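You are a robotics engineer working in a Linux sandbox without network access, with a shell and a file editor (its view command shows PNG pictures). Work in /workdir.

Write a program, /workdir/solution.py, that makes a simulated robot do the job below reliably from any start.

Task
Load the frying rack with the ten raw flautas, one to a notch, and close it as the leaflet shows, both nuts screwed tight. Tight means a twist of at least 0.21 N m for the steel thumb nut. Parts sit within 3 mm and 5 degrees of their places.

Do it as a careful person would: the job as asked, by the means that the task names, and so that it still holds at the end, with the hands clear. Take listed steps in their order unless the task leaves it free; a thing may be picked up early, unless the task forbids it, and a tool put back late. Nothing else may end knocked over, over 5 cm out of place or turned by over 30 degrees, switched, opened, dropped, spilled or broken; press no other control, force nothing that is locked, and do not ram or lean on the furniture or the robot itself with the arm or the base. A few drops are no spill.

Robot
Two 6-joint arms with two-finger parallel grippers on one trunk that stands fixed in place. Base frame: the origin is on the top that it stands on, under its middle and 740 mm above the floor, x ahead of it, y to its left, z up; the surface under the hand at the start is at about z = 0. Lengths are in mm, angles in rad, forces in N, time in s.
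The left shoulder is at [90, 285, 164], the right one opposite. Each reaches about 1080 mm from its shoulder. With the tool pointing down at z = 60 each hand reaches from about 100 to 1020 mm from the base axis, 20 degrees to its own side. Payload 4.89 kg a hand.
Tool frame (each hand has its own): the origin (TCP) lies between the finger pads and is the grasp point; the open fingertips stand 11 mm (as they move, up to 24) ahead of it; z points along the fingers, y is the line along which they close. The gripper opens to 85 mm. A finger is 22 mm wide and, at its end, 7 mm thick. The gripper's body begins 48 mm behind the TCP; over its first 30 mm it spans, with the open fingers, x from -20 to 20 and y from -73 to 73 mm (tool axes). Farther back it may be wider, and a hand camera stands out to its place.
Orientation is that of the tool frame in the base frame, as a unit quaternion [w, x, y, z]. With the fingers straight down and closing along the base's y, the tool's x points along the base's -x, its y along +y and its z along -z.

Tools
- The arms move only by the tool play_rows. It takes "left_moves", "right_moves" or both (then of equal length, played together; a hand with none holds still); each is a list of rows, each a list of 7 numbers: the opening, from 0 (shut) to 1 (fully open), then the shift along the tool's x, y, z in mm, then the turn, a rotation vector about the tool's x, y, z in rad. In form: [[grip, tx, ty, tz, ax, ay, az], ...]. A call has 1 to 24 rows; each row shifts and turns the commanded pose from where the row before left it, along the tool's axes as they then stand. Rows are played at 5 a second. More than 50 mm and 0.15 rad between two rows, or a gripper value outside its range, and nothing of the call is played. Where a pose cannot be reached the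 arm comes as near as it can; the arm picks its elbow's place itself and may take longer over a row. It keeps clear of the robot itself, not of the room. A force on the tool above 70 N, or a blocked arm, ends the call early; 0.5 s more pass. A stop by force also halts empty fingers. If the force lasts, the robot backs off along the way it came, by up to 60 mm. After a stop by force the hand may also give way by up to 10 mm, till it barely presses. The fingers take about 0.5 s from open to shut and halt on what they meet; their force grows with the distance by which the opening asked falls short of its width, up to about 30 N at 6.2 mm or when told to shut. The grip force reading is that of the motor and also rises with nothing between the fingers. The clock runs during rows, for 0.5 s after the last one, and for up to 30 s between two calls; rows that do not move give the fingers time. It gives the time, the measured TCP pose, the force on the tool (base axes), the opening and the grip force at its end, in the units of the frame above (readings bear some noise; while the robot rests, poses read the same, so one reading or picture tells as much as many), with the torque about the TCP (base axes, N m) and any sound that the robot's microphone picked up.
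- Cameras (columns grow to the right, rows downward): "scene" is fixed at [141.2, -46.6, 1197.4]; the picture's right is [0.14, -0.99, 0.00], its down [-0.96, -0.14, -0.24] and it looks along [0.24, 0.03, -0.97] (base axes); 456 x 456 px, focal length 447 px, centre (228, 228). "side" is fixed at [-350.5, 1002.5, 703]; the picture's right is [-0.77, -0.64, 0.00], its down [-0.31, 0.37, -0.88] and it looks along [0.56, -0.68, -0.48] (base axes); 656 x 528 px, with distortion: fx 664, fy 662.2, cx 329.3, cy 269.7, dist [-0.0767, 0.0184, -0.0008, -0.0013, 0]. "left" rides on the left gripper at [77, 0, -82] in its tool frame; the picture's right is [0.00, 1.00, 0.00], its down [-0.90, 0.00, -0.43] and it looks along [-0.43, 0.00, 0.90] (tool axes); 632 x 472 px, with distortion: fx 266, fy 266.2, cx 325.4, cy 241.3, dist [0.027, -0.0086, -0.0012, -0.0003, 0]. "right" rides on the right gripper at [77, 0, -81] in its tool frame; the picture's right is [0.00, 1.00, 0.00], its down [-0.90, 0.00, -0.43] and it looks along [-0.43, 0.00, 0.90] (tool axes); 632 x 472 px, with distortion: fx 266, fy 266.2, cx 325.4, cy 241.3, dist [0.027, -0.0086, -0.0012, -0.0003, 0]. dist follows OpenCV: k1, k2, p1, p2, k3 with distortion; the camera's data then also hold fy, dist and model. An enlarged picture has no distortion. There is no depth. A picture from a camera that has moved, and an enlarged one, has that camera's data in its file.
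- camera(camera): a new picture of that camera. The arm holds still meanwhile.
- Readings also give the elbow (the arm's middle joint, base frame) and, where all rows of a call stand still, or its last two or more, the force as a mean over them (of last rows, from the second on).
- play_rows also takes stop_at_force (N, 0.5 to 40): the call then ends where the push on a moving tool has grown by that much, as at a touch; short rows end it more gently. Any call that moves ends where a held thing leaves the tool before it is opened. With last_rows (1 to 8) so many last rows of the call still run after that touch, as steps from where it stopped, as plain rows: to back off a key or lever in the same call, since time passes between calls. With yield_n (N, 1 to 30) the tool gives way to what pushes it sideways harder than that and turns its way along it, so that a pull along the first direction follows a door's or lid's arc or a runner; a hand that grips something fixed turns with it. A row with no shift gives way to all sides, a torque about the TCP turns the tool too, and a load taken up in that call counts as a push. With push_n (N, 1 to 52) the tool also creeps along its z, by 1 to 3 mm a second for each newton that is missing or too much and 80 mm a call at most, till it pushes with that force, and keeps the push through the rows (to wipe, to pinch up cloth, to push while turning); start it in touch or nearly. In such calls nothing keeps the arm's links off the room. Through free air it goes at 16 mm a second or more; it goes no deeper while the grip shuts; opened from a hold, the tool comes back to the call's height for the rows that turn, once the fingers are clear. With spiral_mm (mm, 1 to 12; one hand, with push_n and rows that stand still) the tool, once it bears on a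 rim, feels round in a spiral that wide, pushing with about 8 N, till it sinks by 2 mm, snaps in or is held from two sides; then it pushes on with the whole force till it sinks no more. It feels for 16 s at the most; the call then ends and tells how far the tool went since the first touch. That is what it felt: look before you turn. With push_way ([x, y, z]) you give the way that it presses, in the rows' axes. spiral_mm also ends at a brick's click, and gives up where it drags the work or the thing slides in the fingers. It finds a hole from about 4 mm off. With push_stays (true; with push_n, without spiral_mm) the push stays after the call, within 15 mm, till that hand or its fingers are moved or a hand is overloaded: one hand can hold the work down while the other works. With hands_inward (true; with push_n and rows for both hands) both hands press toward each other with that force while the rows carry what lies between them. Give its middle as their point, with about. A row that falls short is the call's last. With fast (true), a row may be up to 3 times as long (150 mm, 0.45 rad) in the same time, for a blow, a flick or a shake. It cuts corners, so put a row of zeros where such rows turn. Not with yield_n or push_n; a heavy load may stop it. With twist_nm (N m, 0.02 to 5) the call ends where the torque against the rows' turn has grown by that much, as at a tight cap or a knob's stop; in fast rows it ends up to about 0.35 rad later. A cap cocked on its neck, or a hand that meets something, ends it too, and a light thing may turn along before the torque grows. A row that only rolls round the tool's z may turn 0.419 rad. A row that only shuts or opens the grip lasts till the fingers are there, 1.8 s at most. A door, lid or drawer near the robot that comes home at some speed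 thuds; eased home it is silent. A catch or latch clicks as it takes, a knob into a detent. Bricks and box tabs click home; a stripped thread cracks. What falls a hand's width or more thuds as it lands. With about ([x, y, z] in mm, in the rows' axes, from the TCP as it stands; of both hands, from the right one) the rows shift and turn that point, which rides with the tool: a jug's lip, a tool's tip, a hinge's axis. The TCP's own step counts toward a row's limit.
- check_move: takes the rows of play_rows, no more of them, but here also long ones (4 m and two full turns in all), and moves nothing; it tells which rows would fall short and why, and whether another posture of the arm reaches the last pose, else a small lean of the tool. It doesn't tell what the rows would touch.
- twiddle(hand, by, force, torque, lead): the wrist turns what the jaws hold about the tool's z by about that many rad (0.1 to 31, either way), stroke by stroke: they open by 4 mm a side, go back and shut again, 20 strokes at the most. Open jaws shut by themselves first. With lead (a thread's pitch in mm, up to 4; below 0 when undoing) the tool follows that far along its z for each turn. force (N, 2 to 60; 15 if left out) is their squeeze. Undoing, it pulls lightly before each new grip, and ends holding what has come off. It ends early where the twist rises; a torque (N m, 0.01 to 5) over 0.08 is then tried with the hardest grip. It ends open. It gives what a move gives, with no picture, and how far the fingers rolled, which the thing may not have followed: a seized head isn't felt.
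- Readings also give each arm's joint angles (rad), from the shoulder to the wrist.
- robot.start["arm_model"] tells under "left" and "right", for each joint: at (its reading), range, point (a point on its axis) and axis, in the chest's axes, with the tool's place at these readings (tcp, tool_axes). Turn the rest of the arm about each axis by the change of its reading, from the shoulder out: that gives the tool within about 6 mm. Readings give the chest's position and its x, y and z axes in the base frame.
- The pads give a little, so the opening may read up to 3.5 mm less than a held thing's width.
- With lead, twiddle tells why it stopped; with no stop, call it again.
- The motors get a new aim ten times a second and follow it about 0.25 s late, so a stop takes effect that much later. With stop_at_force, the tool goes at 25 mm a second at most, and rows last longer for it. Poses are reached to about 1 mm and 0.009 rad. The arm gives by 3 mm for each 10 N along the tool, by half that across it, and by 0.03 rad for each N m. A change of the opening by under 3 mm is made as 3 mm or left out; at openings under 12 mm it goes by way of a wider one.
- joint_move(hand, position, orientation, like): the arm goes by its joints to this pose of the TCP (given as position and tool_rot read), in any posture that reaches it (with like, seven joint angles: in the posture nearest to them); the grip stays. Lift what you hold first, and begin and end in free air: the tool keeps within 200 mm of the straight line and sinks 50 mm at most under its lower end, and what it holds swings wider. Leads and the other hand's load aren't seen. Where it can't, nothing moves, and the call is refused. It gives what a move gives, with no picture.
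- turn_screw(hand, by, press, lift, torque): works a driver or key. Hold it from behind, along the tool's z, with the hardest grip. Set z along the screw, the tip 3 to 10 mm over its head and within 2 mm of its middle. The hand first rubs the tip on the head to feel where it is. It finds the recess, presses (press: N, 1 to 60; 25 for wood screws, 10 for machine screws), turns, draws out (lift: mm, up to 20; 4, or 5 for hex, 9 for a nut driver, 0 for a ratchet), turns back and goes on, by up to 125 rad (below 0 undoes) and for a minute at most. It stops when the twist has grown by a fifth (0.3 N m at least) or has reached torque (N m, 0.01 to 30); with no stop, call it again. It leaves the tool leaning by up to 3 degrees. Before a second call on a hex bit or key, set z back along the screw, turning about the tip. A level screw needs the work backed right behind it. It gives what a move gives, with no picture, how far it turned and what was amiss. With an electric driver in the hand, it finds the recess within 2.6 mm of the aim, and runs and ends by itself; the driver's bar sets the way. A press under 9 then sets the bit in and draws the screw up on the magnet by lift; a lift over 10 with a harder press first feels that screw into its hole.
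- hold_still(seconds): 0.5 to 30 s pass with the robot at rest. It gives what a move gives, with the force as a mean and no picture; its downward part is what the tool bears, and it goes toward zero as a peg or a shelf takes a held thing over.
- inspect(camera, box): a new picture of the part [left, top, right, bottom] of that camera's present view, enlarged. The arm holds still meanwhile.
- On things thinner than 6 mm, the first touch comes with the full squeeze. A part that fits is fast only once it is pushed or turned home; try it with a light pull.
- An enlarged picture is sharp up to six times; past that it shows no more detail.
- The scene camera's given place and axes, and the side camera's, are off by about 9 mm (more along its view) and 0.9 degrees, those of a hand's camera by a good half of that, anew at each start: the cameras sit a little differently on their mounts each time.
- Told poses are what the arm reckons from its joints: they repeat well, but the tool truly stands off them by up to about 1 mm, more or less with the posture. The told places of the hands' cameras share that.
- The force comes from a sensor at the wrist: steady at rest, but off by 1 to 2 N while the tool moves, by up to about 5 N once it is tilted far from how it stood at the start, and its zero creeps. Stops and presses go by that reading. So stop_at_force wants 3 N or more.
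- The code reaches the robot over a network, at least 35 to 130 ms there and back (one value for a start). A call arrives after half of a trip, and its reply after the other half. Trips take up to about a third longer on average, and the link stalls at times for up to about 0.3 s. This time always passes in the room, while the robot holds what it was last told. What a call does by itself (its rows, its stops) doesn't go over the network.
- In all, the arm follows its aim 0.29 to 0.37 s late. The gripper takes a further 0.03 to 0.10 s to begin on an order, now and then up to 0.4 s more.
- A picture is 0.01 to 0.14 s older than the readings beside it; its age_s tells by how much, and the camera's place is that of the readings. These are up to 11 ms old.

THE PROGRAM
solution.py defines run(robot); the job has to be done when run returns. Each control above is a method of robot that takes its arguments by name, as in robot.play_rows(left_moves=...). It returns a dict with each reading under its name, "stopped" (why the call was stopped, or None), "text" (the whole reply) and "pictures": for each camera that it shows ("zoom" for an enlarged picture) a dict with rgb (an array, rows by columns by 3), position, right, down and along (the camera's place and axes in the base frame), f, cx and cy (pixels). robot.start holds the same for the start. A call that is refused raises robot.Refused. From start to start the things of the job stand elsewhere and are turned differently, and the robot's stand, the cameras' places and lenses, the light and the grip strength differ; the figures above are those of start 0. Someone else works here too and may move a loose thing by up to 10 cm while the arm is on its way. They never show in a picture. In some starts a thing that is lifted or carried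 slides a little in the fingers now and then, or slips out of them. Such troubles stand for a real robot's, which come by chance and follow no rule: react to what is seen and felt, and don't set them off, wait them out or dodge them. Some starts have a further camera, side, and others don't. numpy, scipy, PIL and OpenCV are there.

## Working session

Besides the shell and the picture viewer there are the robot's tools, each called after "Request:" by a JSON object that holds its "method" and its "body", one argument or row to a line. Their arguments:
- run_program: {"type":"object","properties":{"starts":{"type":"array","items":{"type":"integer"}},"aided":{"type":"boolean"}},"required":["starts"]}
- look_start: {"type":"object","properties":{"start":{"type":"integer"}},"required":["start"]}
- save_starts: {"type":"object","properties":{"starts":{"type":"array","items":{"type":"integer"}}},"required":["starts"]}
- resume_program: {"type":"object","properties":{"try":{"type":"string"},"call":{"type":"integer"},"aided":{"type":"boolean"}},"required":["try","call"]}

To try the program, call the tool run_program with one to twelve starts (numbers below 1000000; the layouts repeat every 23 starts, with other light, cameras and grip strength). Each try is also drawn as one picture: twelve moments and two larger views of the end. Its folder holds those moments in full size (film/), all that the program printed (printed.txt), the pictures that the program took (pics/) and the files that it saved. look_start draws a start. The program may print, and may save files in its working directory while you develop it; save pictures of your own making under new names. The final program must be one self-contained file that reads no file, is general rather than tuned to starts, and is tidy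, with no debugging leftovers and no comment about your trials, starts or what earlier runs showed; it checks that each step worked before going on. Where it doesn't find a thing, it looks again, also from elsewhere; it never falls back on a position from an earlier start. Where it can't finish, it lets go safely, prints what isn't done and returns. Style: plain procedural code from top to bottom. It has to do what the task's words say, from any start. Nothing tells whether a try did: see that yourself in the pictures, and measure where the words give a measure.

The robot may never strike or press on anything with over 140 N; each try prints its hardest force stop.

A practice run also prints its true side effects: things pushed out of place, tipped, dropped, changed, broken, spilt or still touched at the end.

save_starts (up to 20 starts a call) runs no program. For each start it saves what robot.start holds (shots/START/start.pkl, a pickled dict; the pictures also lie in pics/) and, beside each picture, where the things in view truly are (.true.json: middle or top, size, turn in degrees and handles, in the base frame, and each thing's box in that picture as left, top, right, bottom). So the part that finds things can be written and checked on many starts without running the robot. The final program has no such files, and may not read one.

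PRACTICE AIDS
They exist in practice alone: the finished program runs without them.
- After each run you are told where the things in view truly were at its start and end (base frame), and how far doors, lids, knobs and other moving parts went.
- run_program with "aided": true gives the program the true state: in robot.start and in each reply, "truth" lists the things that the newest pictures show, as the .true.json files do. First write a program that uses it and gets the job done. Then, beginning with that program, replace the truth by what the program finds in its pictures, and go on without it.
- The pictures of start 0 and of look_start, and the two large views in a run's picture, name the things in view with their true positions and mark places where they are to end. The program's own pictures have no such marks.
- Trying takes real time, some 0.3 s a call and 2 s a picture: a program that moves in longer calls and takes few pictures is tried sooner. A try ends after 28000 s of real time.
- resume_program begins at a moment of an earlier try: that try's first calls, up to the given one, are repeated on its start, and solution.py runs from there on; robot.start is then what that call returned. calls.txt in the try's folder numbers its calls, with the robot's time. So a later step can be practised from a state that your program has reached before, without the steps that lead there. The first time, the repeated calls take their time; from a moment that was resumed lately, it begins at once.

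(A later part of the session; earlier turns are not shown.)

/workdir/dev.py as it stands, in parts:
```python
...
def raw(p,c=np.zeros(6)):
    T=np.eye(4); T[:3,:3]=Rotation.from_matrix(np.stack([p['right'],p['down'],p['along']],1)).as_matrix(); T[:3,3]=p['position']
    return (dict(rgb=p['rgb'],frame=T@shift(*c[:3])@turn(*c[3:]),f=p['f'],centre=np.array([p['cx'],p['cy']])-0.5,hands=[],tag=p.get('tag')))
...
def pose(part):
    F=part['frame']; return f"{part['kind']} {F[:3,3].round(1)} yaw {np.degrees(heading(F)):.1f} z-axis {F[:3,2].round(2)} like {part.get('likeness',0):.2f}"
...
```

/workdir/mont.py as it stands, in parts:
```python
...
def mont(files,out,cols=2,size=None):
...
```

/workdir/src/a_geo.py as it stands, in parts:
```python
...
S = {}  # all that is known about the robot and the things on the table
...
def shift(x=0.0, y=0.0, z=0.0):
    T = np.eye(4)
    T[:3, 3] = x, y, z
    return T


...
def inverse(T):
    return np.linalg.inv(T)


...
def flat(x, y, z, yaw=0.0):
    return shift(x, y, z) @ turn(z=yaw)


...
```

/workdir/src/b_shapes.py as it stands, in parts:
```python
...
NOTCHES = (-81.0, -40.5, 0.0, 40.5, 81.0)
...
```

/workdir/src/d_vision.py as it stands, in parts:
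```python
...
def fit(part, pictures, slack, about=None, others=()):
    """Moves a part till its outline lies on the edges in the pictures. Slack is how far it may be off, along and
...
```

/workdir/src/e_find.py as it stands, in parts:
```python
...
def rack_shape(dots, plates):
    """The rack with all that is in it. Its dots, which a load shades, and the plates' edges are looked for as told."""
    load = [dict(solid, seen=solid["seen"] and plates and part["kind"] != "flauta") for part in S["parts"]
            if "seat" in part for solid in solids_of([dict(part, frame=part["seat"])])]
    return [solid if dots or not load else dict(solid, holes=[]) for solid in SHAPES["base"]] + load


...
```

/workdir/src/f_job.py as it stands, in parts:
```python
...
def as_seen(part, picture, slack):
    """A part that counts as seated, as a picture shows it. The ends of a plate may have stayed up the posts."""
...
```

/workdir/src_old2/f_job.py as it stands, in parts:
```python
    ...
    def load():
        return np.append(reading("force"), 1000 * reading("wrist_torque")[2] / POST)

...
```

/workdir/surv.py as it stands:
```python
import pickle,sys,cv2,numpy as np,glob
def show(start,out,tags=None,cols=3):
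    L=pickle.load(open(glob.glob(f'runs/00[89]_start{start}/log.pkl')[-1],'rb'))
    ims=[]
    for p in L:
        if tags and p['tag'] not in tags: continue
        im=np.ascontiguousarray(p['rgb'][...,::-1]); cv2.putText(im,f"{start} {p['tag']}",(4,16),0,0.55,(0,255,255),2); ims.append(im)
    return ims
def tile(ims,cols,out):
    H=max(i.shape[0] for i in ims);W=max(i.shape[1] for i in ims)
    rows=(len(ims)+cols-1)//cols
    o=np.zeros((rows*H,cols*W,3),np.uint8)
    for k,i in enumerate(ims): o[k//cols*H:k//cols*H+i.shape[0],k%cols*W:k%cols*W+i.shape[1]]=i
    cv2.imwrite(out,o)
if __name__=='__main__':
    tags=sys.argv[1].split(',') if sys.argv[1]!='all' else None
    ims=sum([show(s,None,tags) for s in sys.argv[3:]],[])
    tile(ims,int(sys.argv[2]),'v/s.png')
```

```bash
cd /workdir && cat src/e_find.py; cat hooks.py | head -120
```

```text
# ---------------------------------------------------------------- finding things
COUNT = {"base": 1, "tray": 1, "board": 1, "grid": 1, "tier": 1, "handle": 1, "spacer": 4, "nut": 2, "flauta": 10}
LEAST_LIKENESS = {"base": 0.5, "tray": 0.5, "board": 0.5, "grid": 0.55, "tier": 0.55, "handle": 0.5, "spacer": 0.6,
                  "nut": 0.55, "flauta": 0.58}
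LEVELS = {"grid": (20, 0, 45, 78), "tier": (20, 0, 42), "handle": (8, 0, 30, 88), "spacer": (0, 55),
          "nut": (0, 70), "flauta": (8, 45)}  # on which parts are looked for; after the first, those of fallen ones
TILT = {"grid": 0.1, "tier": 0.1, "handle": 0.12, "spacer": 0.45, "nut": 0.45, "flauta": 0.25}  # usual in a fallen part
SMALL, PLATES = ("spacer", "nut"), ("grid", "tier", "handle")
FIRST_LOOK = {"flauta": (360, 290), **dict.fromkeys(PLATES, (380, -330)), **dict.fromkeys(SMALL, (190, -330))}
DRILL = [(340, 0, 0.25, 0), (270, 1.4, 0.25, 0.35), (330, 1.4, 0.55, -0.3), (270, 0, -0.1, 0), (330, -1.4, 0.55, 0.3),
         (270, -1.4, 0.1, -0.35), (260, 0, 0.5, 0), (300, 0.7, 0.3, 0), (300, -0.7, 0.3, 0)]


def parts_of(*kinds):
    return [part for part in S["parts"] if part["kind"] in kinds]


def loose(*kinds):
    return [part for part in parts_of(*kinds) if "seat" not in part and part is not S["held"]]


def missing(kind):
    return COUNT[kind] - len(parts_of(kind))


def least_likeness(kind):
    """How well a part has to show; less is asked after each search for its kind that has found none."""
    return LEAST_LIKENESS[kind] - 0.06 * S["not found"].count(kind)


def forget(part):
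    S["parts"] = [other for other in S["parts"] if other is not part]
    S["last seen"][part["kind"]] = place_of(part)[:2]
    S["to seek"].add(part["kind"])


def move_rack(frame):
    S["rack"]["frame"] = flat(*frame[:3, 3], heading(frame))
    for part in S["parts"]:
        if "seat" in part:
            part["frame"] = S["rack"]["frame"] @ part["seat"]


def viewing(target, away, yaw, pitch, aside=0.0):
    """The tool frame at which the camera has a point so far away, above the fingers in its picture."""
    T = pointing([0, 0, 0], yaw, pitch)
    camera = camera_frame(T)
    return shift(*target - away * camera[:3, :3] @ unit(np.array([aside, -0.2, 1.0])) - camera[:3, 3]) @ T


def go_if_clear(goal):
    if clearance(goal, S["opening"][S["hand"]], obstacles(), loaded=True) > 25 and reachable(goal):
        travel(goal)
        return True
    return False


def look_at(target, away, margin, twist=0.0):
    """A picture of a point, from above or as nearly so as the arm allows; None if it allows none."""
    if not S["held"] and target[1] * SIDE[S["hand"]] > 170:
        use("left" if target[1] > 0 else "right")
    outward = np.arctan2(*(target - shoulder())[1::-1])
    for yaw, pitch in itertools.product((0, 0.7, -0.7), (0.25, 0.45, 0.65, 0.05)):
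        if go_if_clear(viewing(target, away, outward + twist + yaw, pitch + 0.3 * abs(twist))):
            return shoot(target, margin)
    return None


def look_for(kind, target, away, margin, twist):
    """A picture of a point in which a new part may be; one of metal is easily mistaken for bits of the others."""
    picture = look_at(target, away, margin, twist)
    if picture and kind != "flauta":
        picture["known"] = [part for part in parts_of("base", "flauta", *PLATES) if (kind in SMALL or "homes" in S)
                            and in_view(picture, project(picture, part_skin(part))).any()]
    return picture


def rests(kind, fallen):
    """The ways in which a part may rest on the level z = 0, as groups of frames."""
    def turned(frame, n, span=np.pi):
        return [turn(z=angle) @ frame for angle in np.arange(n) * span / n]

    if kind == "spacer":
        return [[shift(z=15)], turned(shift(z=10.5) @ ALONG_X, 15)]
    if kind == "nut":
        return [[shift(z=14)], [shift(z=6) @ turn(x=np.pi)], turned(shift(z=13.5) @ ALONG_X, 24, 2 * np.pi),
                turned(shift(z=14.7) @ turn(y=1.035), 24, 2 * np.pi)]
    if kind == "flauta":
        return [turned(shift(z=11.5), 60)]
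    tilts = [] if not fallen else [(12.7, 1.618)] if kind == "handle" else [(10, 0.33), (28, 0.68), (39, 1.03)]
    return [turned(np.eye(4), 90)] + [turned(shift(z=z) @ turn(x=roll), 180, 2 * np.pi) for z, roll in tilts]


def fitted(part, pictures, slack, others):
    """A part fitted to pictures, at about the tilt that it has."""
    kind = part["kind"]
    tilt = 0.1 * TILT[kind] if part.get("askew") else 0.02 if kind == "flauta" else 0
    yaw = 0.1 if kind in SMALL else 0.05 if kind == "flauta" else 0.02
    return fit(part, pictures, [slack, slack, slack, tilt, tilt, yaw], others=others)


def fitted_askew(part, pictures, slack):
    """A part that may have fallen, fitted to pictures from many tilts. It counts as level unless a tilt suits them
    clearly better. The grid's rods look alike, so it is also tried a rod further each way."""
    def tilted(start, angle):
        frame = nudged(start, shift(*start[:3, 3]), [0, 0, 0, tilt * np.cos(angle), tilt * np.sin(angle), 0])
        slacks = [slack, slack, slack, tilt / 2, tilt / 2, tilt / 3]
        return fit(dict(part, frame=frame, askew=True), pictures, slacks, others=others)

    tilt, others = TILT[part["kind"]], covers(part["kind"])
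    level = shift(*place_of(part)) @ part["rest"]
    starts = [level @ shift(x) for x in ((0, -ROD_PITCH, ROD_PITCH) if part["kind"] == "grid" else (0,))]
    found = [fitted(dict(part, frame=start, askew=False), pictures, slack, others) for start in starts]
    found += [tilted(start, angle) for start in starts for angle in np.arange(6) * np.pi / 3]
    return max(found, key=lambda part: part["likeness"] - 0.07 * part["askew"])


def covers(kind):
    """The solids that may hide a new part of a kind."""
    kinds = ("base",) + (("handle",) if kind in PLATES else PLATES) + (("flauta",) if kind == "board" else ())
    return solids_of(part for part in S["parts"] if "seat" in part or part["kind"] in kinds and part["kind"] != kind)


def refit(part, pictures, slack):
    """Corrects the place of a part by new pictures. Gives whether they show it. The arm's shadow may dim it, so less
    is asked of it each time that it has had to be sought anew."""
    found = fitted(part, pictures, slack, solids_but(part))
    least = least_likeness(part["kind"]) - (0.2 if part["kind"] in SMALL else 0.08) - 0.07 * S["searches"]
    if found["likeness"] < max(least, 0.28):
        return False
    part.update(found)
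    return True


def propped(part, eye):
    """The part slid along its line of sight to where it shows and rests on the table or on known things; None if it
    is one of those."""
    def near(solids):
        return [solid for solid in solids if distance(solid, frames[:, :3, 3]).min() < norm(points).max()]

    def free(i):
        return shows[i] and gap(apply(frames[i], points), solids, 0.0) > -1.9

    kind, ray, points = part["kind"], eye - place_of(part), kind_skin(part["kind"])
    rises = np.arange(8 if kind == "flauta" and missing("board") else 0, 101, 2) - part_skin(part)[:, 2].min()
    frames = np.array([shift(*ray * rise / ray[2]) @ part["frame"] for rise in rises])
    cores = np.array([apply(frame, points[::4] / 2) for frame in frames])
    for peer in near(solids_of(parts_of(*SMALL) if kind in SMALL else parts_of(kind))):
        if np.mean(distance(peer, cores) < 0, 1).max() > 0.5:
            return None
    shows, solids = ~hidden(frames[:, :3, 3] + 11 * unit(ray), eye, solids_but()), near(solids_but())
    i = next(filter(free, range(abs(rises).argmin(), len(rises))), None)
    while i and free(i - 1):
        i -= 1
    return None if i is None else dict(part, frame=frames[i])


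def candidates(picture, kind, spot, level, fallen=False):
    """The parts of a kind that a picture may show on about a level, the likeliest first."""
    reach, count, keep = (62, 5, 16) if kind in SMALL else (72, 10, 40) if kind == "flauta" else (200, 6, 12)
    tiles = [spot + [x, y, level] for x, y in itertools.product(2 * reach * np.arange(-2, 3), repeat=2)]
    tiles = [tile for tile in tiles if in_view(picture, project(picture, tile), -40)] if reach < 100 else [tiles[12]]
    sought = dict(kind=kind, shape=rack_shape(False, True)) if kind == "base" else dict(kind=kind)
    rough = [part for tile in tiles for group in rests(kind, fallen)
             for part in sweep(picture, [dict(sought, frame=shift(*tile) @ T) for T in group], reach, count)]
    rough = (part for part in likeliest_first(rough) if in_view(picture, project(picture, place_of(part)), 20)
             and distance(BACK_WALL, place_of(part)) > -3)
    if reach < 100:
        rough = filter(None, (propped(part, place_of(picture)) for part in rough if coloured(picture, part, []) > 0.4))
    found = [fitted(part, [picture], 1.5 if kind in SMALL else 4, [] if kind == "base" else covers(kind))
             for part in itertools.islice(rough, keep)]
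    return likeliest_first(dict(part, rest=shift(*-place_of(part)) @ part["frame"]) for part in found
                           if part["likeness"] > least_likeness(kind) - 0.3)


def likeliest_first(parts):
    return sorted(parts, key=lambda part: -part["likeness"])


def among(part, others):
    """Whether one of the others is of a part's kind and in its place."""
    return any(other["kind"] == part["kind"] and norm(place_of(other) - place_of(part)) < 12 for other in others)


def is_sure(part):
    return part["likeness"] > least_likeness(part["kind"])


def has_room(part):
    """Whether a part can be where it seems to be. It may have pushed its neighbours aside a little."""
    fixed = [TABLE] + solids_of(other for other in S["parts"] if "seat" in other or other is S["rack"])
    if gap(part_skin(part), fixed) < -7 or distance(BACK_WALL, place_of(part)) < -3:
        return False
    if part["kind"] in PLATES:
        return all(norm(place_of(part) - place_of(other)) > 32 for other in loose(*PLATES) + [S["rack"]])
    return gap(part_skin(part), solids_but()) > -10 and not among(part, S["parts"])


def shows_whole(picture, part):
    points = part_skin(part)
    return (in_view(picture, project(picture, points)) & ~hidden(points, place_of(picture), picture["hands"])).all()


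def second_thoughts(part, picture, view):
    """What a part in a picture may be, given a new view: it may lie elsewhere along the line of sight, and a spacer or
    nut may rest in another way."""
    kind, place = part["kind"], place_of(part)
    ray = unit(place_of(picture) - place)
    if kind not in SMALL:
        slid = [dict(part, frame=shift(*ray * step) @ part["frame"]) for step in range(-39, 100, 3)]
        best = max(slid, key=lambda guess: likeness(view, dict(guess, play=2.0), covers(kind)))
        return [part] if among(best, [part]) else [part, best]
    others = [other for rise in (0, 30) for other in candidates(view, kind, place * [1, 1, 0], place[2] - 14 + rise)]
    return [part] + likeliest_first(other for other in others if norm(np.cross(place_of(other) - place, ray)) < 25)[:2]


def examined(part, picture):
    """A part that a picture may show, as two views agree on it once it has been seen from near; None if no two do."""
    kind, size, views = part["kind"], norm(kind_skin(part["kind"])).max(), [picture]
    for twist in (-0.9, 0.9, 0.0):
        view = look_for(kind, place_of(part), 200 + size, 45 + size, twist)
        if view:
            found = [(fitted_askew(guess, [other, view], 6), other)
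                     for guess in second_thoughts(part, picture, view) for other in views]
            best = likeliest_first(dict(seen, likeness=min(likeness(p, seen, covers(kind)) for p in (other, view)))
                                   for seen, other in found)[0]
            if best["likeness"] > least_likeness(kind) - 0.05:
                return best
            if max(best["likeness"], part["likeness"] - 0.4) < 0.3:
                return None
            views.append(view)
    return None


def note(part, picture, fallen):
    """Adds a part that a picture may show to the known ones, after a closer look if there is any doubt. Gives whether
    it is there."""
    if fallen or part["likeness"] < least_likeness(part["kind"]) + 0.15 or not shows_whole(picture, part):
        part = examined(part, picture)
    if part is None or not has_room(part):
        return False
    S["parts"].append(part)
    return True


def note_all(picture, kinds, spot, n, fallen, mistakes):
    """Notes the missing parts that a picture shows on their n-th level. Of doubtful ones only the likeliest are
    examined, and none that has turned out a mistake before."""
    def is_new(part):
        return missing(part["kind"]) and has_room(part) and not among(part, mistakes)

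    found, doubtful = [], []
    for kind in kinds:
        if missing(kind) and n < len(LEVELS[kind]):
            found += candidates(picture, kind, spot, LEVELS[kind][n], fallen)
    for part in likeliest_first(found):
        if is_new(part) and is_sure(part) and not note(part, picture, fallen):
            mistakes.append(part)
        elif is_new(part) and not among(part, doubtful):
            doubtful.append(part)
    doubtful = [fitted_askew(part, [picture], 3) for part in list(filter(is_new, doubtful))[:5]]
    for part in likeliest_first(doubtful)[:2]:
        if is_new(part) and part["likeness"] > least_likeness(part["kind"]) - 0.12 and not note(part, picture, True):
            mistakes.append(part)


def spots(hint, spacing):
    """Points all over the table, the nearest to a hint first."""
    grid = [hint + spacing * np.array([0.87 * i, j + i % 2 / 2]) for i in range(-4, 5) for j in range(-7, 8)]
    grid = np.unique(np.clip([p for p in grid if 0 < p[0] < 600 and abs(p[1]) < 680], [90, -580], [480, 580]), axis=0)
    return [np.append(p, 0) for p in sorted(grid, key=lambda p: norm(p - hint))]


def search(kinds, wanted, fallen):
    """Looks over the table for parts of these kinds till none of the wanted kinds is missing. It begins where they
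    were last seen, unless that has led nowhere. With fallen, they may also lie askew and on top of other things, but
    not at the far end of the table."""
    away, margin, spacing = (400, 150, 230) if kinds[0] in SMALL else (450, 230, 260)
    hint, mistakes = np.array(FIRST_LOOK[kinds[0]]), {0.0: [], 0.8: []}
    if S["searches"] % 3:
        hint = S["last seen"].get(max(wanted, key=missing), hint)
    for spot, twist in sorted(itertools.product(spots(hint, spacing)[:12 if fallen else None], mistakes),
                              key=lambda view: norm(view[0][:2] - hint) + (250 if fallen else 500) * view[1]):
        picture = any(map(missing, wanted)) and look_for(kinds[0], spot, away, margin, twist)
        if picture:
            whole = dict(picture, known=())
            for part in loose(*kinds):
                if norm(place_of(part) - spot) < 160 and shows_whole(picture, part):
                    if fitted(part, [whole], 3, solids_but(part))["likeness"] < 0.35:
                        forget(part)
            for n in range(4 if fallen else 3 if twist else 1):
                note_all(picture, kinds, spot, n, fallen, mistakes[twist])
    S["to seek"] -= set(wanted)


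def find_under(parts, kind):
    """Looks for the tray or board on which these parts lie; the job can be done without it."""
    if parts and missing(kind):
        spot = np.mean([place_of(part) for part in parts], 0) * [1, 1, 0]
        picture = look_at(spot, 450, 230)
        for part in filter(is_sure, candidates(picture, kind, spot, 0)[:1] if picture else []):
            S["parts"].append(dict(part, frame=flat(*place_of(part)[:2], 0, heading(part["frame"]))))


def find_rack():
    """Looks for the rack, first where it was last seen. There it needn't show well: something may have fallen on it.
    If it doesn't show at once, a plate that was meant to sit in it no longer counts as part of it."""
    def is_rack(part):
        beside_plates = all(norm((place_of(part) - place_of(plate))[:2]) > 45 for plate in loose(*PLATES))
        return part["likeness"] > 0.35 and among(part, S["parts"]) or is_sure(part) and beside_plates

    known = S["rack"]["frame"]
    for spot, twist in sorted(itertools.product(spots(known[:2, 3], 260)[:7], (0.0, 0.8, -0.8)),
                              key=lambda view: norm(view[0][:2] - known[:2, 3]) + 150 * abs(view[1])):
        picture = look_at(spot, 460, 245, twist)
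        for found in filter(is_rack, candidates(picture, "base", spot, 0)[:2] if picture else []):
            yaw = heading(known) + wrap(heading(found["frame"]) - heading(known), np.pi)
            move_rack(flat(*place_of(found)[:2], 0, yaw))
            S["rack is"] = "just found"
            return
        if S["to confirm"] and S["to confirm"][0]["kind"] in PLATES:
            forget(S["to confirm"].pop())
    raise GiveUp("the rack isn't to be found")


def rack_shape(dots, plates):
    """The rack with all that is in it. Its dots, which a load shades, and the plates' edges are looked for as told."""
    load = [dict(solid, seen=solid["seen"] and plates and part["kind"] != "flauta") for part in S["parts"]
            if "seat" in part for solid in solids_of([dict(part, frame=part["seat"])])]
    return [solid if dots or not load else dict(solid, holes=[]) for solid in SHAPES["base"]] + load


def follow_rack(picture, slack, by_posts):
    """Corrects the place of the rack by a picture; by_posts leaves out the plates, which have play on them. A slack
    under 1 mm means that the rack was seen there a moment ago."""
    def fit_rack(rack, slack, plates):
        rack = dict(rack, shape=rack_shape(True, plates))
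        return fit(rack, [picture], [slack, slack, 0.25, 0, 0, slack / 150], others=others)

    others = solids_of(part for part in S["parts"] if "seat" not in part and part is not S["rack"])
    known = flat(*place_of(S["rack"])[:2], S["floor"][S["hand"]], heading(S["rack"]["frame"]))
    found = fit_rack(dict(S["rack"], frame=known), slack, True)
    least = 0.35 if S["rack is"] == "just found" or slack < 1 else 0.5
    if likeness(picture, dict(found, shape=rack_shape(False, True), play=1.0), others) < least:
        S["rack is"] = "lost"
        raise Setback("the rack isn't where it was")
    move_rack((fit_rack(found, 0.5, False) if by_posts else found)["frame"])


def calibrate():
    """Finds how the working hand's camera truly sits, from pictures of the rack from many sides."""
    anchors, sightings = DOTS[[0, 4, 40, 44, 80, 84]], []
    scale = np.array([8, 8, 8, 0.012, 0.012, 0.012])

    def misses(x):
        mount, points = shift(*x[:3]) @ turn(*x[3:6]), apply(flat(*x[6:]), anchors)
        return np.concatenate([0.3 * x[:6] / scale] + [
            (project(dict(picture, frame=picture["tool"] @ CAMERA @ mount), points) - pixels).ravel()
            * pixel_size(picture, points[0]) for picture, pixels in sightings])

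    for away, yaw, pitch, aside in DRILL * 3:
        middle = place_of(S["rack"]) + [0, 0, 8]
        outward = np.arctan2(*(middle - shoulder())[1::-1])
        if not go_if_clear(viewing(middle, away, outward / 2 + yaw * SIDE[S["hand"]], pitch, aside * SIDE[S["hand"]])):
            continue
        picture = shoot(middle, 150)
        guesses = [dict(S["rack"], frame=S["rack"]["frame"] @ turn(z=angle)) for angle in (-0.025, 0, 0.025)]
        slack = [3, 3, 5, 0.015, 0.015, 0.02]
        found = likeliest_first(fit(part, [picture], slack) for part in sweep(picture, guesses, 35, 6))[0]
        found = fit(found, [picture], slack)
        if found["likeness"] < 0.6:
            find_rack()
            continue
        sightings.append((picture, project(picture, apply(found["frame"], anchors))))
        while True:
            best = least_squares(misses, [0] * 6 + [*place_of(found), heading(found["frame"])],
                                 x_scale=[*scale, 8, 8, 8, 0.012])
            if best.fun.std() < 0.45 or len(sightings) == 1:
                break
            sightings.pop(0)
        S["mount"][S["hand"]] = shift(*best.x[:3]) @ turn(*best.x[3:6])
        move_rack(flat(*best.x[6:]))
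        S["floor"][S["hand"]] = best.x[8]
        if len(sightings) >= 6:
            return
    raise GiveUp("the %s camera couldn't be calibrated" % S["hand"])
# ======== development hooks (not part of the final program)
import base64, pickle, time, traceback, zlib
np.set_printoptions(precision=2, suppress=True, linewidth=200)
DEV = dict(calls=0, pics=[], states={}, depth=0, log=open("log.txt", "w"), t0=time.time())
def say(*a):
    print("[%d t=%.0f w=%.0f]" % (DEV["calls"], S.get("reading", {}).get("t", 0), time.time() - DEV["t0"]), "  " * DEV["depth"], *a, file=DEV["log"], flush=True)
def brief(v):
    if isinstance(v, dict) and "kind" in v:
        F = v["frame"]
        return "%s%s yaw%.1f z%s L%.2f" % (v["kind"], F[:3, 3].round(1), np.degrees(heading(F)), F[:3, 2].round(3), v.get("likeness", 0))
    if isinstance(v, dict) and "rgb" in v: return "pic%s" % v.get("n")
    if isinstance(v, np.ndarray) and v.shape == (4, 4):
        lean, yaw = lean_and_yaw(v)
        return "T%s yaw%.2f lean%s" % (v[:3, 3].round(1), yaw, lean[:2].round(3)) if v[2, 2] < 0 else "F%s" % v[:3, 3].round(1)
    if isinstance(v, (list, tuple)): return "[" + ", ".join(brief(x) for x in v[:3]) + ("..%d" % len(v) if len(v) > 3 else "") + "]"
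    if callable(v): return "fn"
    if isinstance(v, (float, np.floating)): return "%.2f" % v
    return str(v)[:60]
def logged(name, after=None, enter=True):
    inner = globals()[name]
    def wrapper(*a, **k):
        if enter: say(name, *map(brief, a))
        DEV["depth"] += 1
        try:
            r = inner(*a, **k)
        except Exception as e:
            DEV["depth"] -= 1; say(name, "raised", type(e).__name__, e); raise
        DEV["depth"] -= 1
        if after: say(name, "->", after(r, *a))
        return r
    globals()[name] = wrapper
def snapshot():
    return pickle.loads(pickle.dumps({k: v for k, v in S.items() if k not in ("robot", "reading", "lens")}))
_call, _shoot, _fill, _run, _fit, _likeness = call, shoot, work_on, run, fit, likeness
DEV["fits"] = []
def fit(*a, **k):
    r = _fit(*a, **k); DEV["fits"] = DEV["fits"][-3:] + [r]; return r
def likeness(picture, part, *a):
    r = _likeness(picture, part, *a)
    if "play" in part: DEV["L"] = r
    return r
def call(name, **k):
    DEV["calls"] += 1
    if DEV["calls"] > DEV.get("limit", 1600): raise RuntimeError("call limit")
    r = _call(name, **k)
    if name in ("twiddle",) or "spiral_mm" in k or "push_n" in k: say(name, {a: b for a, b in k.items() if "moves" not in a and a != "hand"}, {a: b for a, b in r.items() if not a.startswith(("left_", "right_", "chest")) and a not in ("text", "t", "pictures")}, tool()[:3, 3], reading("force"), reading("wrist_torque"), reading("width"))
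    elif r.get("stopped"): "changed by as much" in r["stopped"] or say("STOP", r["stopped"][:200], tool()[:3, 3], reading("force"))
    for key in r:
        if "fall short" in key and DEV.get("verbose"): say(r[key][-170:])
        if "sound" in key or "hear" in key: say("SOUND", key, r[key])
    return r
def shoot(*a):
    p = _shoot(*a); p["n"] = len(DEV["pics"])
    DEV["pics"].append(dict({k: p[k] for k in ("tool", "frame", "f", "centre", "hands", "n")}, png=cv2.imencode(".png", p["rgb"])[1], state=snapshot(), call=DEV["calls"], width=float(reading("width"))))
    return p
def work_on(kind, seat, *a):
    DEV["states"][DEV["calls"]] = snapshot(); say("==== FILL", kind, seat[:3, 3])
    _fill(kind, seat, *a)
state = lambda r, *a: "%s at %s F%s M%s w%.1f g%.1f" % (r, tool()[:3, 3].round(1), reading("force"), reading("wrist_torque"), reading("width"), reading("grip_force"))
logged("find_rack", lambda r: brief(S["rack"]))
logged("calibrate", lambda r: "%s %s %s" % (S["mount"][S["hand"]][:3, 3], 1000 * rotvec(S["mount"][S["hand"]]), brief(S["rack"])))
logged("look_at", lambda r, *a: "%s %s" % (brief(r), a[0]), False)
logged("candidates", lambda r, p, k, s, l, *a: "%s %s: %s" % (k, l, " ".join("%s%.2f" % (place_of(q).round(), q["likeness"]) for q in sorted(r, key=lambda q: -q["likeness"])[:12])), False)
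logged("choose_grip", lambda r, *a: S["hand"] + " " + brief(r), False)
_note = note
def note(part, *a):
    k = len(DEV["pics"]); r = _note(part, *a)
    if len(DEV["pics"]) > k: say("note", brief(part), "->", r, [brief(f) for f in DEV["fits"][-2:]])
    return r
logged("refit", lambda r, part, pics, s: "%s %s %s" % (r, brief(pics), brief(part)), False)
logged("follow_rack", lambda r, p, *s: "%s %s L%.2f" % (brief(p), brief(S["rack"])[:-19], DEV["L"]), False)
logged("look_in_hand", lambda r, p: "%s %s %s rot%s kept %.2f slid %.2f %s" % (r, brief(p), S["held"]["in hand"][:3, 3], (1000 * S["held"]["in hand"][:3, 2]).round(), DEV["fits"][-2]["likeness"], DEV["fits"][-1]["likeness"], (inverse(tool()) @ DEV["fits"][-1]["frame"])[:3, 3]), False)
logged("choose_seat", lambda r, *a: brief(r), False)
logged("feel", lambda r, *a: "%s err%s" % (state(r), tool()[:3, 3] - a[0][:3, 3]), False)
logged("set_opening", lambda r, *a: "%s %s" % (a[0], state(r)), False)
logged("sits", lambda r, p, s: "%s %s L%.2f %s" % (r, p["kind"], s["likeness"], (inverse(p["frame"]) @ s["frame"])[:3, 3]), False)
logged("screw_on", lambda r, n: "rise %.1f stopped %s tight %s L%.2f" % (n["rise"], n["stopped"], n.get("tight"), DEV["fits"][-1]["likeness"]), False)
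logged("slide_down", lambda r, seat, *a: "height %.1f" % height_over(seat), False)
_play = play
def play(frames, **k):
    r = _play(frames, **k)
    if len(frames) == 11 and not k and norm(frames[0][:3, 3] - frames[-1][:3, 3]) < 0.01: say("rub", state(r), tool()[:3, 3] - frames[-1][:3, 3])
    return r
logged("travel", lambda r, g: brief(g), False)
for _n in ("drag", "set_down", "back_off", "forget", "put_in"): logged(_n)
def run(robot):
    try:
        main(robot) if "main" in globals() else _run(robot)
    except Exception:
        say(traceback.format_exc()); print(traceback.format_exc()[-600:])
    for part in S["parts"]: say("END", brief(part), "seated" if "seat" in part else "")
    DEV["states"][DEV["calls"]] = snapshot()
    pickle.dump((DEV["pics"], DEV["states"]), open("log.pkl", "wb"))
def resume(robot, packed):
    S.update(pickle.loads(zlib.decompress(base64.b64decode(packed))), robot=robot, reading=robot.start)
    S.setdefault("random", np.random.default_rng(0))
    S["lens"] = {h: dict(rgb=np.zeros((472, 632, 3)), f=266.0, cx=325.4, cy=241.3) for h in SIDE}
```

```bash
cd /workdir && ls runs/065_start271/pics | grep png | head -80 | tr '\n' ' '; echo; sed -n 140,300p runs/065_start271/calls.txt | awk '{printf "%s:%s ", $1, substr($4,1,4)}'; echo; cat runs/065_start271/pics/$(ls runs/065_start271/pics | grep json | sed -n 30p); cat mont.py
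```

```text
000_left.png 000_right.png 000_scene.png 000_side.png 006_zoom.png 011_zoom.png 016_zoom.png 020_zoom.png 025_zoom.png 030_zoom.png 035_zoom.png 040_zoom.png 045_zoom.png 050_zoom.png 055_zoom.png 060_zoom.png 065_zoom.png 070_zoom.png 077_zoom.png 082_zoom.png 087_zoom.png 092_zoom.png 096_zoom.png 101_zoom.png 106_zoom.png 111_zoom.png 115_zoom.png 121_zoom.png 123_zoom.png 133_zoom.png 136_zoom.png 142_zoom.png 148_zoom.png 150_zoom.png 159_zoom.png 163_zoom.png 168_zoom.png 174_zoom.png 176_zoom.png 185_zoom.png 189_zoom.png 194_zoom.png 200_zoom.png 202_zoom.png 211_zoom.png 214_zoom.png 220_zoom.png 225_zoom.png 227_zoom.png 236_zoom.png 239_zoom.png 245_zoom.png 263_zoom.png 266_zoom.png 274_zoom.png 276_zoom.png 291_zoom.png 309_zoom.png 311_zoom.png 320_zoom.png 322_zoom.png 334_zoom.png 338_zoom.png 340_zoom.png 349_zoom.png 351_zoom.png 373_zoom.png 380_zoom.png 382_zoom.png 391_zoom.png 393_zoom.png 398_zoom.png 404_zoom.png 406_zoom.png 414_zoom.png 416_zoom.png 422_zoom.png 427_zoom.png 429_zoom.png 442_zoom.png 
140:play 141:play 142:insp 143:play 144:chec 145:chec 146:play 147:insp 148:play 149:insp 150:play 151:play 152:play 153:play 154:chec 155:chec 156:play 157:insp 158:play 159:play 160:insp 161:play 162:play 163:play 164:play 165:insp 166:play 167:chec 168:chec 169:play 170:insp 171:play 172:insp 173:play 174:play 175:play 176:play 177:chec 178:chec 179:play 180:insp 181:play 182:play 183:insp 184:play 185:play 186:play 187:play 188:insp 189:play 190:chec 191:chec 192:play 193:insp 194:play 195:insp 196:play 197:play 198:play 199:play 200:chec 201:chec 202:play 203:insp 204:play 205:play 206:insp 207:play 208:play 209:play 210:play 211:insp 212:chec 213:play 214:play 215:chec 216:chec 217:chec 218:chec 219:chec 220:chec 221:chec 222:chec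 223:chec 224:chec 225:chec 226:chec 227:chec 228:play 229:insp 230:play 231:insp 232:play 233:play 234:play 235:play 236:chec 237:chec 238:play 239:insp 240:play 241:insp 242:play 243:play 244:play 245:play 246:play 247:play 248:play 249:play 250:play 251:play 252:play 253:play 254:insp 255:play 256:chec 257:chec 258:chec 259:chec 260:chec 261:chec 262:chec 263:chec 264:chec 265:chec 266:chec 267:chec 268:chec 269:chec 270:chec 271:play 272:insp 273:play 274:insp 275:play 276:play 277:play 278:play 279:chec 280:chec 281:play 282:insp 283:play 284:insp 285:play 286:play 287:play 288:play 289:play 290:play 291:play 292:play 293:play 294:play 295:insp 296:chec 297:chec 298:play 299:insp 300:play 
{"position": [359.5, -12.4, 287.2], "right": [0.0679, 0.9977, 0.004], "down": [0.9808, -0.0675, 0.183], "along": [0.1828, -0.0086, -0.9831], "f": 270.5, "cx": 325.1, "cy": 240.6, "age_s": 0.08}import sys,cv2,numpy as np,glob
def mont(files,out,cols=2,size=None):
    ims=[]
    for f in files:
        im=cv2.imread(f)
        if size: im=cv2.resize(im,size,interpolation=cv2.INTER_AREA)
        cv2.putText(im,f.split('/')[-1][:-4],(4,16),0,0.55,(0,255,255),2); ims.append(im)
    H=max(i.shape[0] for i in ims);W=max(i.shape[1] for i in ims)
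    rows=(len(ims)+cols-1)//cols
    o=np.zeros((rows*H,cols*W,3),np.uint8)
    for k,i in enumerate(ims): o[k//cols*H:k//cols*H+i.shape[0],k%cols*W:k%cols*W+i.shape[1]]=i
    cv2.imwrite(out,o)
if __name__=='__main__':
    run=sys.argv[1]; out=sys.argv[2]; cols=int(sys.argv[3])
    d=glob.glob(f'/workdir/runs/{run}_*')[0]
    fs=[sorted(glob.glob(f'{d}/pics/{int(n):03d}_*.png'))[0] for n in sys.argv[4:]]
    mont(fs,f'/workdir/v/{out}.png',cols)
```

```bash
cd /workdir && python3 mont.py 065_start271 m271 3 133 136 142 168 194 220 245 334 404 && python3 -c "
import cv2; print(cv2.imread('v/m271.png').shape)"
```

```text
Traceback (most recent call last):
  File "/workdir/mont.py", line 15, in <module>
    d=glob.glob(f'/workdir/runs/{run}_*')[0]
      ~~~~~~~~~~~~~~~~~~~~~~~~~~~~~~~~~~~^^^
IndexError: list index out of range
```

View /workdir/v/m271.png

```text
The path /workdir/v/m271.png does not exist. Please provide a valid path.
```

```bash
cd /workdir && python3 -c "
from mont import mont
d='runs/065_start271/pics/'
mont([d+'%03d_zoom.png'%n for n in (133,136,142,168,194,220,245,334,404)],'v/m271.png',3,(560,418))"
```

```text
(no output)
```

View /workdir/v/m271.png

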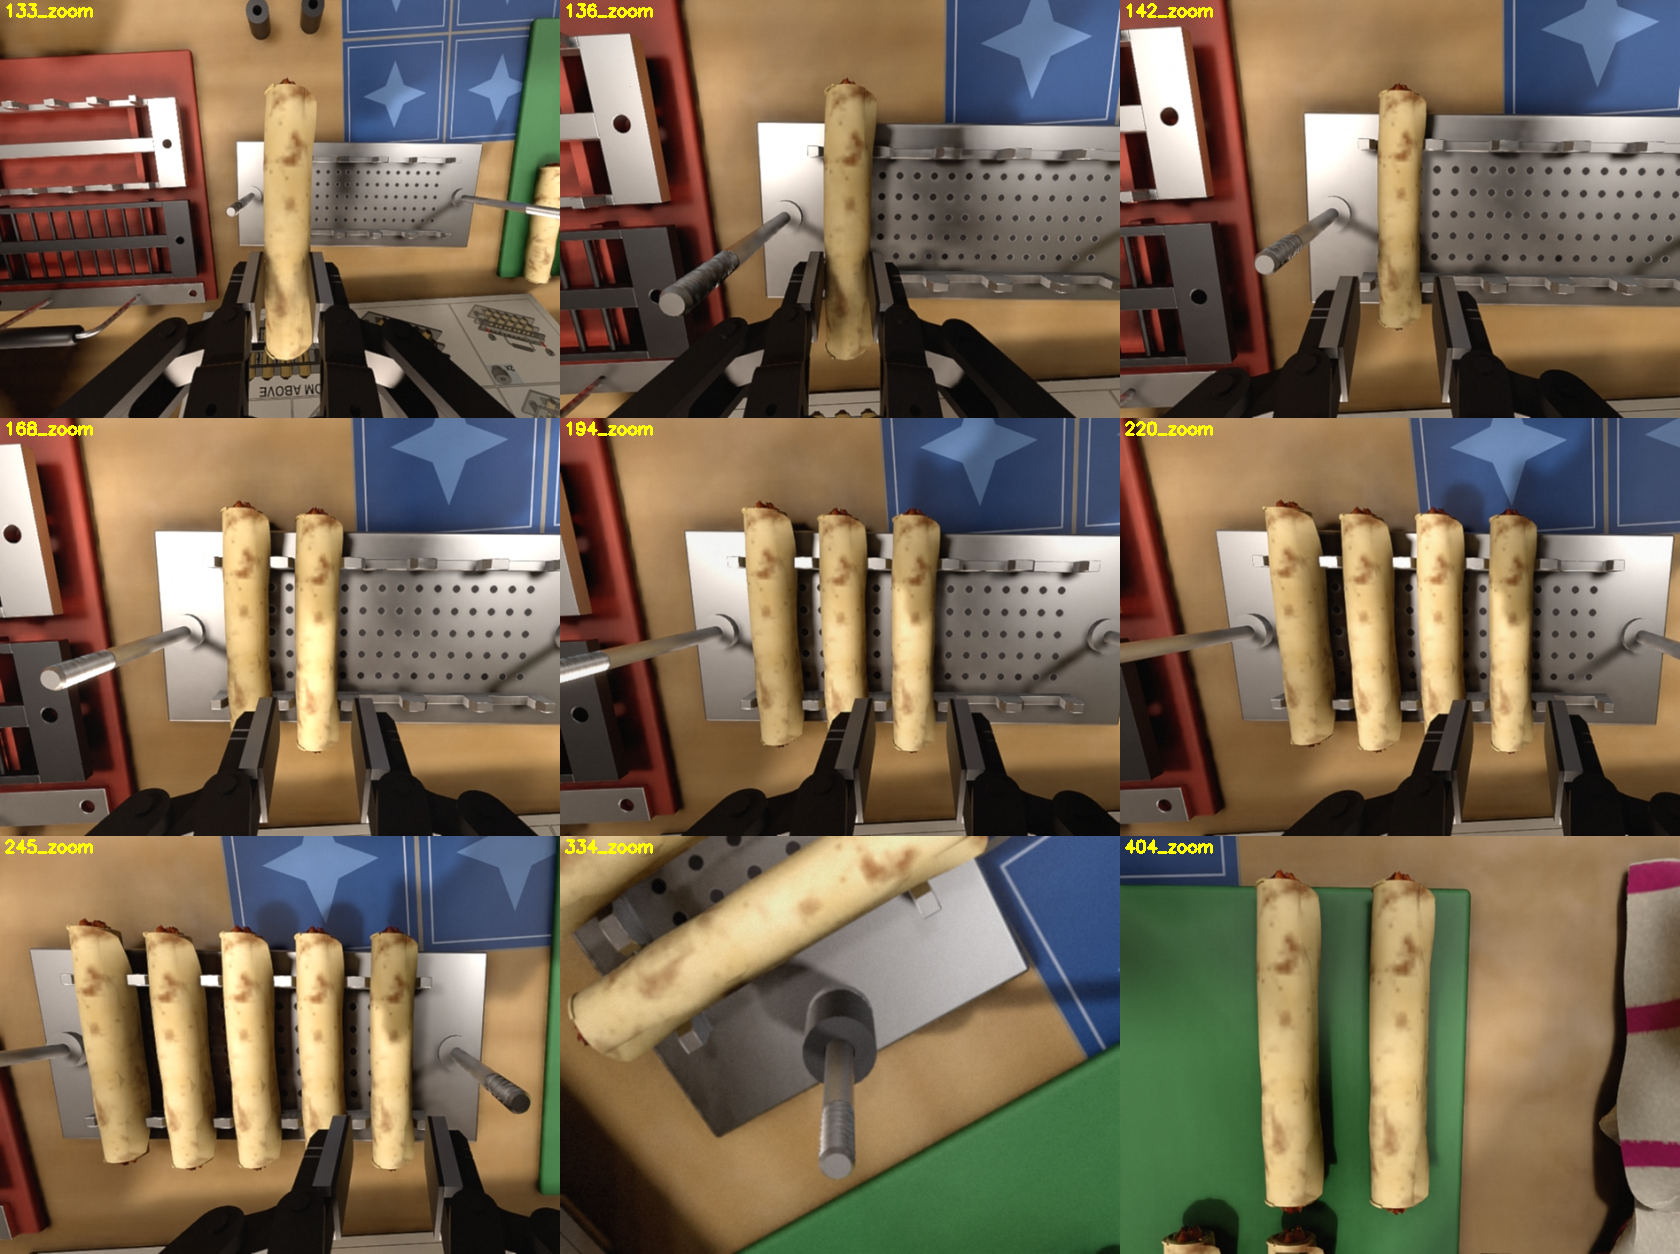

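```bash
cd /workdir && cat runs/065_start271/pics/245_zoom.json; echo; cat sitstat.py; sed -n 1,140p src/b_shapes.py | grep -n -i "flauta" ; cat dev.py | head -50
```

```text
{"position": [371.7, 150.7, 214.2], "right": [0.0695, 0.9976, -0.0016], "down": [0.9814, -0.0681, 0.1796], "along": [0.179, -0.0141, -0.9837], "f": 368.0, "cx": 441.8, "cy": 256.1, "age_s": 0.083}
import glob,re,numpy as np
V=[];first=[]
for f in sorted(glob.glob('runs/04[2-7]_start*/log.txt')):
    for m in re.finditer(r'\[(\d+) t.*sits -> (\w+) flauta L([\d.]+) \[([^]]*)\]',open(f).read()):
        v=np.array(m.group(4).split(),float); V.append([*v,float(m.group(3))])
        if abs(v[0])>1.6 and float(m.group(3))>0.4: print(f[5:-8],m.group(1),m.group(2),m.group(3),v)
V=np.array(V); V=V[V[:,3]>0.4]; print(len(V),'abs lengthwise percentiles 50/90/97/99',np.percentile(abs(V[:,0]),[50,90,97,99]).round(2),'sideways',np.percentile(abs(V[:,1]),[50,90,97,99]).round(2))
57:    "flauta": [rod(ALONG_X, 12, -66, 66)],
"""offline helpers: exec the modules, load pictures, draw overlays"""
import glob,pickle,sys,time
for f in sorted(glob.glob('/workdir/src/[a-y]_*.py')): exec(compile(open(f).read(),f,'exec'))
from surv import tile
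np.set_printoptions(precision=2,suppress=True,linewidth=170)
def raw(p,c=np.zeros(6)):
    T=np.eye(4); T[:3,:3]=Rotation.from_matrix(np.stack([p['right'],p['down'],p['along']],1)).as_matrix(); T[:3,3]=p['position']
    return (dict(rgb=p['rgb'],frame=T@shift(*c[:3])@turn(*c[3:]),f=p['f'],centre=np.array([p['cx'],p['cy']])-0.5,hands=[],tag=p.get('tag')))
def survey_pics(start):
    return {p['tag']:p for p in pickle.load(open(sorted(glob.glob(f'/workdir/runs/00[89]_start{start}/log.pkl'))[-1],'rb'))}
def overlay(pic,parts,others=(),gamma=0.7,show=None,text='',scale=1):
    im=np.ascontiguousarray((255*(pic['rgb'][...,::-1]/255.)**gamma).astype(np.uint8))
    if scale!=1: im=cv2.resize(im,None,fx=scale,fy=scale,interpolation=cv2.INTER_CUBIC)
    P=lambda q: tuple(int(round(v)) for v in (q+0.5)*scale-0.5)
    if show:
        for q in edges(pic,dict(parts[0],kind=show) if parts else dict(kind=show,frame=shift(*centre_of(pic))))['pixels']: u,v=P(q); im[min(v,im.shape[0]-1),min(u,im.shape[1]-1)]=(255,255,0)
    for part in parts:
        pts,w=seen_outline(pic,part,others)
        if not len(pts): continue
        m=match(pic,part,pts,w)[1]; ok=abs(m)<1.7*leeway(pic,part)
        for q,o in zip(project(pic,pts),ok): cv2.circle(im,P(q),1,(0,255,0) if o else (255,0,255),-1)
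        cv2.putText(im,f"{part['kind'][:3]} {likeness(pic,part,others):.2f}",P(project(pic,part['frame'][:3,3])+[12,-12]),0,0.45,(0,255,255),1)
    cv2.putText(im,text,(4,16),0,0.55,(0,255,255),2)
    return im
def pose(part):
    F=part['frame']; return f"{part['kind']} {F[:3,3].round(1)} yaw {np.degrees(heading(F)):.1f} z-axis {F[:3,2].round(2)} like {part.get('likeness',0):.2f}"
def calibrated(s,run='010'):
    r,LOG=pickle.load(open(f'/workdir/runs/{run}_start{s}/log.pkl','rb')); cal=pickle.load(open(f'/workdir/v/cal{s}.pkl','rb'))
    out=[]
    for p in LOG:
        x=cal[p['hand']]; out.append(dict(p,frame=p['tool']@CAMERA@shift(*x[:3])@turn(*x[3:6])))
    return dict(r,frame=flat(*cal['right'][6:10])),out
def centre_of(p,z=0): return on_level(p,np.array([315.5,235.5]),z)
def logof(run,start=None):
    d=sorted(glob.glob(f'/workdir/runs/{int(run):03d}_start{start if start is not None else "*"}'))[0]
    pics,states=pickle.load(open(d+'/log.pkl','rb'))
    for p in pics: p['rgb']=cv2.imdecode(p['png'],1)
    return pics,states
def enter(p):
    S.clear(); S.update(pickle.loads(pickle.dumps(p['state']))); return p
def ortho(p,F,u0,u1,v0,v1,res,grid=10,gamma=0.8):
    """rectify onto the x-y plane of frame F (x to the right, y up)"""
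    X,Y=np.meshgrid(np.arange(u0,u1,res),np.arange(v1,v0,-res))
    uv=project(p,apply(F,np.stack([X,Y,0*X],-1).reshape(-1,3))).reshape(*X.shape,2).astype(np.float32)
    im=cv2.remap(np.ascontiguousarray((255*(p['rgb'][...,::-1]/255.)**gamma).astype(np.uint8)),uv[...,0],uv[...,1],cv2.INTER_CUBIC)
    for x in np.arange(np.ceil(u0/grid)*grid,u1,grid):
        for y in np.arange(np.ceil(v0/grid)*grid,v1,grid): cv2.circle(im,(int(round((x-u0)/res)),int(round((v1-y)/res))),1,(0,255,0),-1)
        if round(x/grid)%2==0: cv2.putText(im,'%d'%x,(int((x-u0)/res)-8,12),0,0.4,(0,255,255),1)
    for y in np.arange(np.ceil(v0/grid)*grid,v1,grid):
        if round(y/grid)%2==0: cv2.putText(im,'%d'%y,(0,int((v1-y)/res)+4),0,0.4,(0,255,255),1)
```

```bash
cd /workdir && cat > off271.py <<'EOF'
exec(open('dev.py').read())
import json
d='runs/065_start271/pics/'
for n,k in ((142,1),(168,2),(194,3),(220,4),(245,5)):
    j=json.load(open(d+'%03d_zoom.json'%n)); j['rgb']=cv2.imread(d+'%03d_zoom.png'%n)[...,::-1].copy()
    p=raw(j)
    S.clear(); S.update({"parts":[], "not found":[], "held":None})
    rack=dict(kind='base',frame=flat(392,67,0,np.radians(-94.3)))
    S['rack']=rack; S['parts']=[rack]
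    seats=[flat(x,0,25.5,np.pi/2) for x in NOTCHES[::-1]][:k]
    for s in seats: S['parts'].append(dict(kind='flauta',seat=s,frame=rack['frame']@s))
    r=dict(rack,shape=rack_shape(True,True))
    best=max((fit(dict(r,frame=shift(dx,dy)@r['frame']),[p],[3,3,5,.015,.015,.02]) for dx in (-6,0,6) for dy in (-6,0,6)),key=lambda q:q['likeness'])
    best=fit(best,[p],[1,1,3,.01,.01,.01])
    rack['frame']=best['frame']
    out=[]
    for f in S['parts'][1:]: f['frame']=rack['frame']@f['seat']
    for f in S['parts'][1:]:
        seen=as_seen(f,p,1.5); out.append('%s L%.2f'%((inverse(f['frame'])@seen['frame'])[:3,3].round(1),seen['likeness']))
    print(n,pose(best),*out,sep='\n   ')
EOF
python3 off271.py
```

```text
142
   base [396.8  66.7   0.7] yaw -94.5 z-axis [-0.  0.  1.] like 0.83
   [-1.6  0.6 -0.5] L0.65
168
   base [396.3  66.6   0.2] yaw -94.6 z-axis [ 0. -0.  1.] like 0.84
   [-1.1  0.6  0.3] L0.58
   [ 0.6  0.3 -0.8] L0.71
194
   base [396.3  66.9   0.2] yaw -94.5 z-axis [ 0. -0.  1.] like 0.81
   [-1.7  0.6 -0.7] L0.77
   [ 1.   0.2 -0.2] L0.63
   [ 0.   0.3 -0.9] L0.77
220
   base [395.9  66.6   0.3] yaw -94.5 z-axis [-0. -0.  1.] like 0.75
   [-2.2  0.4 -0.7] L0.79
   [ 0.5  0.4 -0.4] L0.75
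   [0.5 0.2 0. ] L0.59
   [ 0.1  0.2 -0.9] L0.77
245
   base [395.5  67.1   0.6] yaw -94.4 z-axis [-0. -0.  1.] like 0.53
   [-2.1  0.2 -0.8] L0.80
   [ 0.4  0.7 -0.4] L0.65
   [ 0.3  0.4 -0.6] L0.71
   [0.7 0.3 0. ] L0.59
   [-0.1  0.8 -1.1] L0.79
```

```bash
cd /workdir && ls -d runs/*/log.txt | sed 's/runs\///; s/_start.*//' | sort | uniq -c | tail -25 | tr '\n' ' '; echo; sed "s#runs/04\[2-7\]_start#runs/0[4-6][0-9]_start#" sitstat.py > /tmp/ss.py; python3 /tmp/ss.py; cat build.py; cat resm.py
```

```text
      1 030       1 031       4 032       1 033       1 034       1 035       6 036       1 037       8 038       1 039       1 040       8 041      10 042       1 043      12 044       1 045       1 046      12 047       1 048       1 057       1 060       1 061       1 062       1 063       1 064 
042_start227 293 True 0.75 [ 2.3  -0.52 -0.3 ]
042_start227 522 True 0.80 [-1.64 -1.12 -0.11]
044_start232 230 True 0.78 [-2.01  0.5  -0.96]
047_start248 454 True 0.62 [ 1.63 -0.03 -0.68]
047_start250 492 True 0.75 [-1.69  0.26 -0.94]
1260 abs lengthwise percentiles 50/90/97/99 [0.39 0.88 1.17 1.39] sideways [0.68 1.46 1.78 2.04]
"""build.py [main]  -> solution.py; with a main file also the dev hooks"""
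import glob,sys
parts=[open(f).read().strip('\n') for f in sorted(glob.glob('/workdir/src/[a-y]_*.py'))]
for extra in sys.argv[1:]: parts.append(open(extra).read().strip('\n'))
open('/workdir/solution.py','w').write('\n\n\n'.join(parts)+'\n')
print(sum(p.count('\n')+3 for p in parts),'lines')
"""resm.py go.py run:start:call ...: builds solution.py that resumes with whichever saved state fits robot.start"""
import sys,pickle,glob,base64,zlib,subprocess,os
import numpy as np
table=[]
for arg in sys.argv[2:]:
    run,start,call=arg.split(':')
    d=glob.glob(f'/workdir/runs/{int(run):03d}_start{start}')[0]
    c='/tmp/cache/'+d.split('/')[-1]+'/states.pkl'
    states=pickle.load(open(c,'rb')) if os.path.exists(c) else pickle.load(open(d+'/log.pkl','rb'))[1]
    st=states[int(call)]; st.setdefault('homes',[]); st.setdefault('setbacks',0); st.setdefault('to seek',set()); st.setdefault('not found',[]); st.setdefault('searches',0)
    table.append((st['aim'][st['hand']][:3,3].round(1).tolist(),st['hand'],int(call),base64.b64encode(zlib.compress(pickle.dumps(st))).decode()))
    print(arg,table[-1][:3],st['to seek'],len(st['homes']),[(p['kind'],p['frame'][:3,3].round()) for p in st['parts'] if 'seat' not in p and p['kind'] in('tier','grid','handle')])
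open('/tmp/resume.py','w').write(open(sys.argv[1]).read()+f'''
def main(robot):
    spot, hand, n, packed = min({table!r}, key=lambda e: norm(np.array(robot.start[e[1] + "_position"]) - e[0]))
    resume(robot, packed)
    DEV["calls"] = n
    DEV["limit"] = n + 160
    go()
''')
subprocess.run(['python3','/workdir/build.py','hooks.py','/tmp/resume.py'],cwd='/workdir')
```

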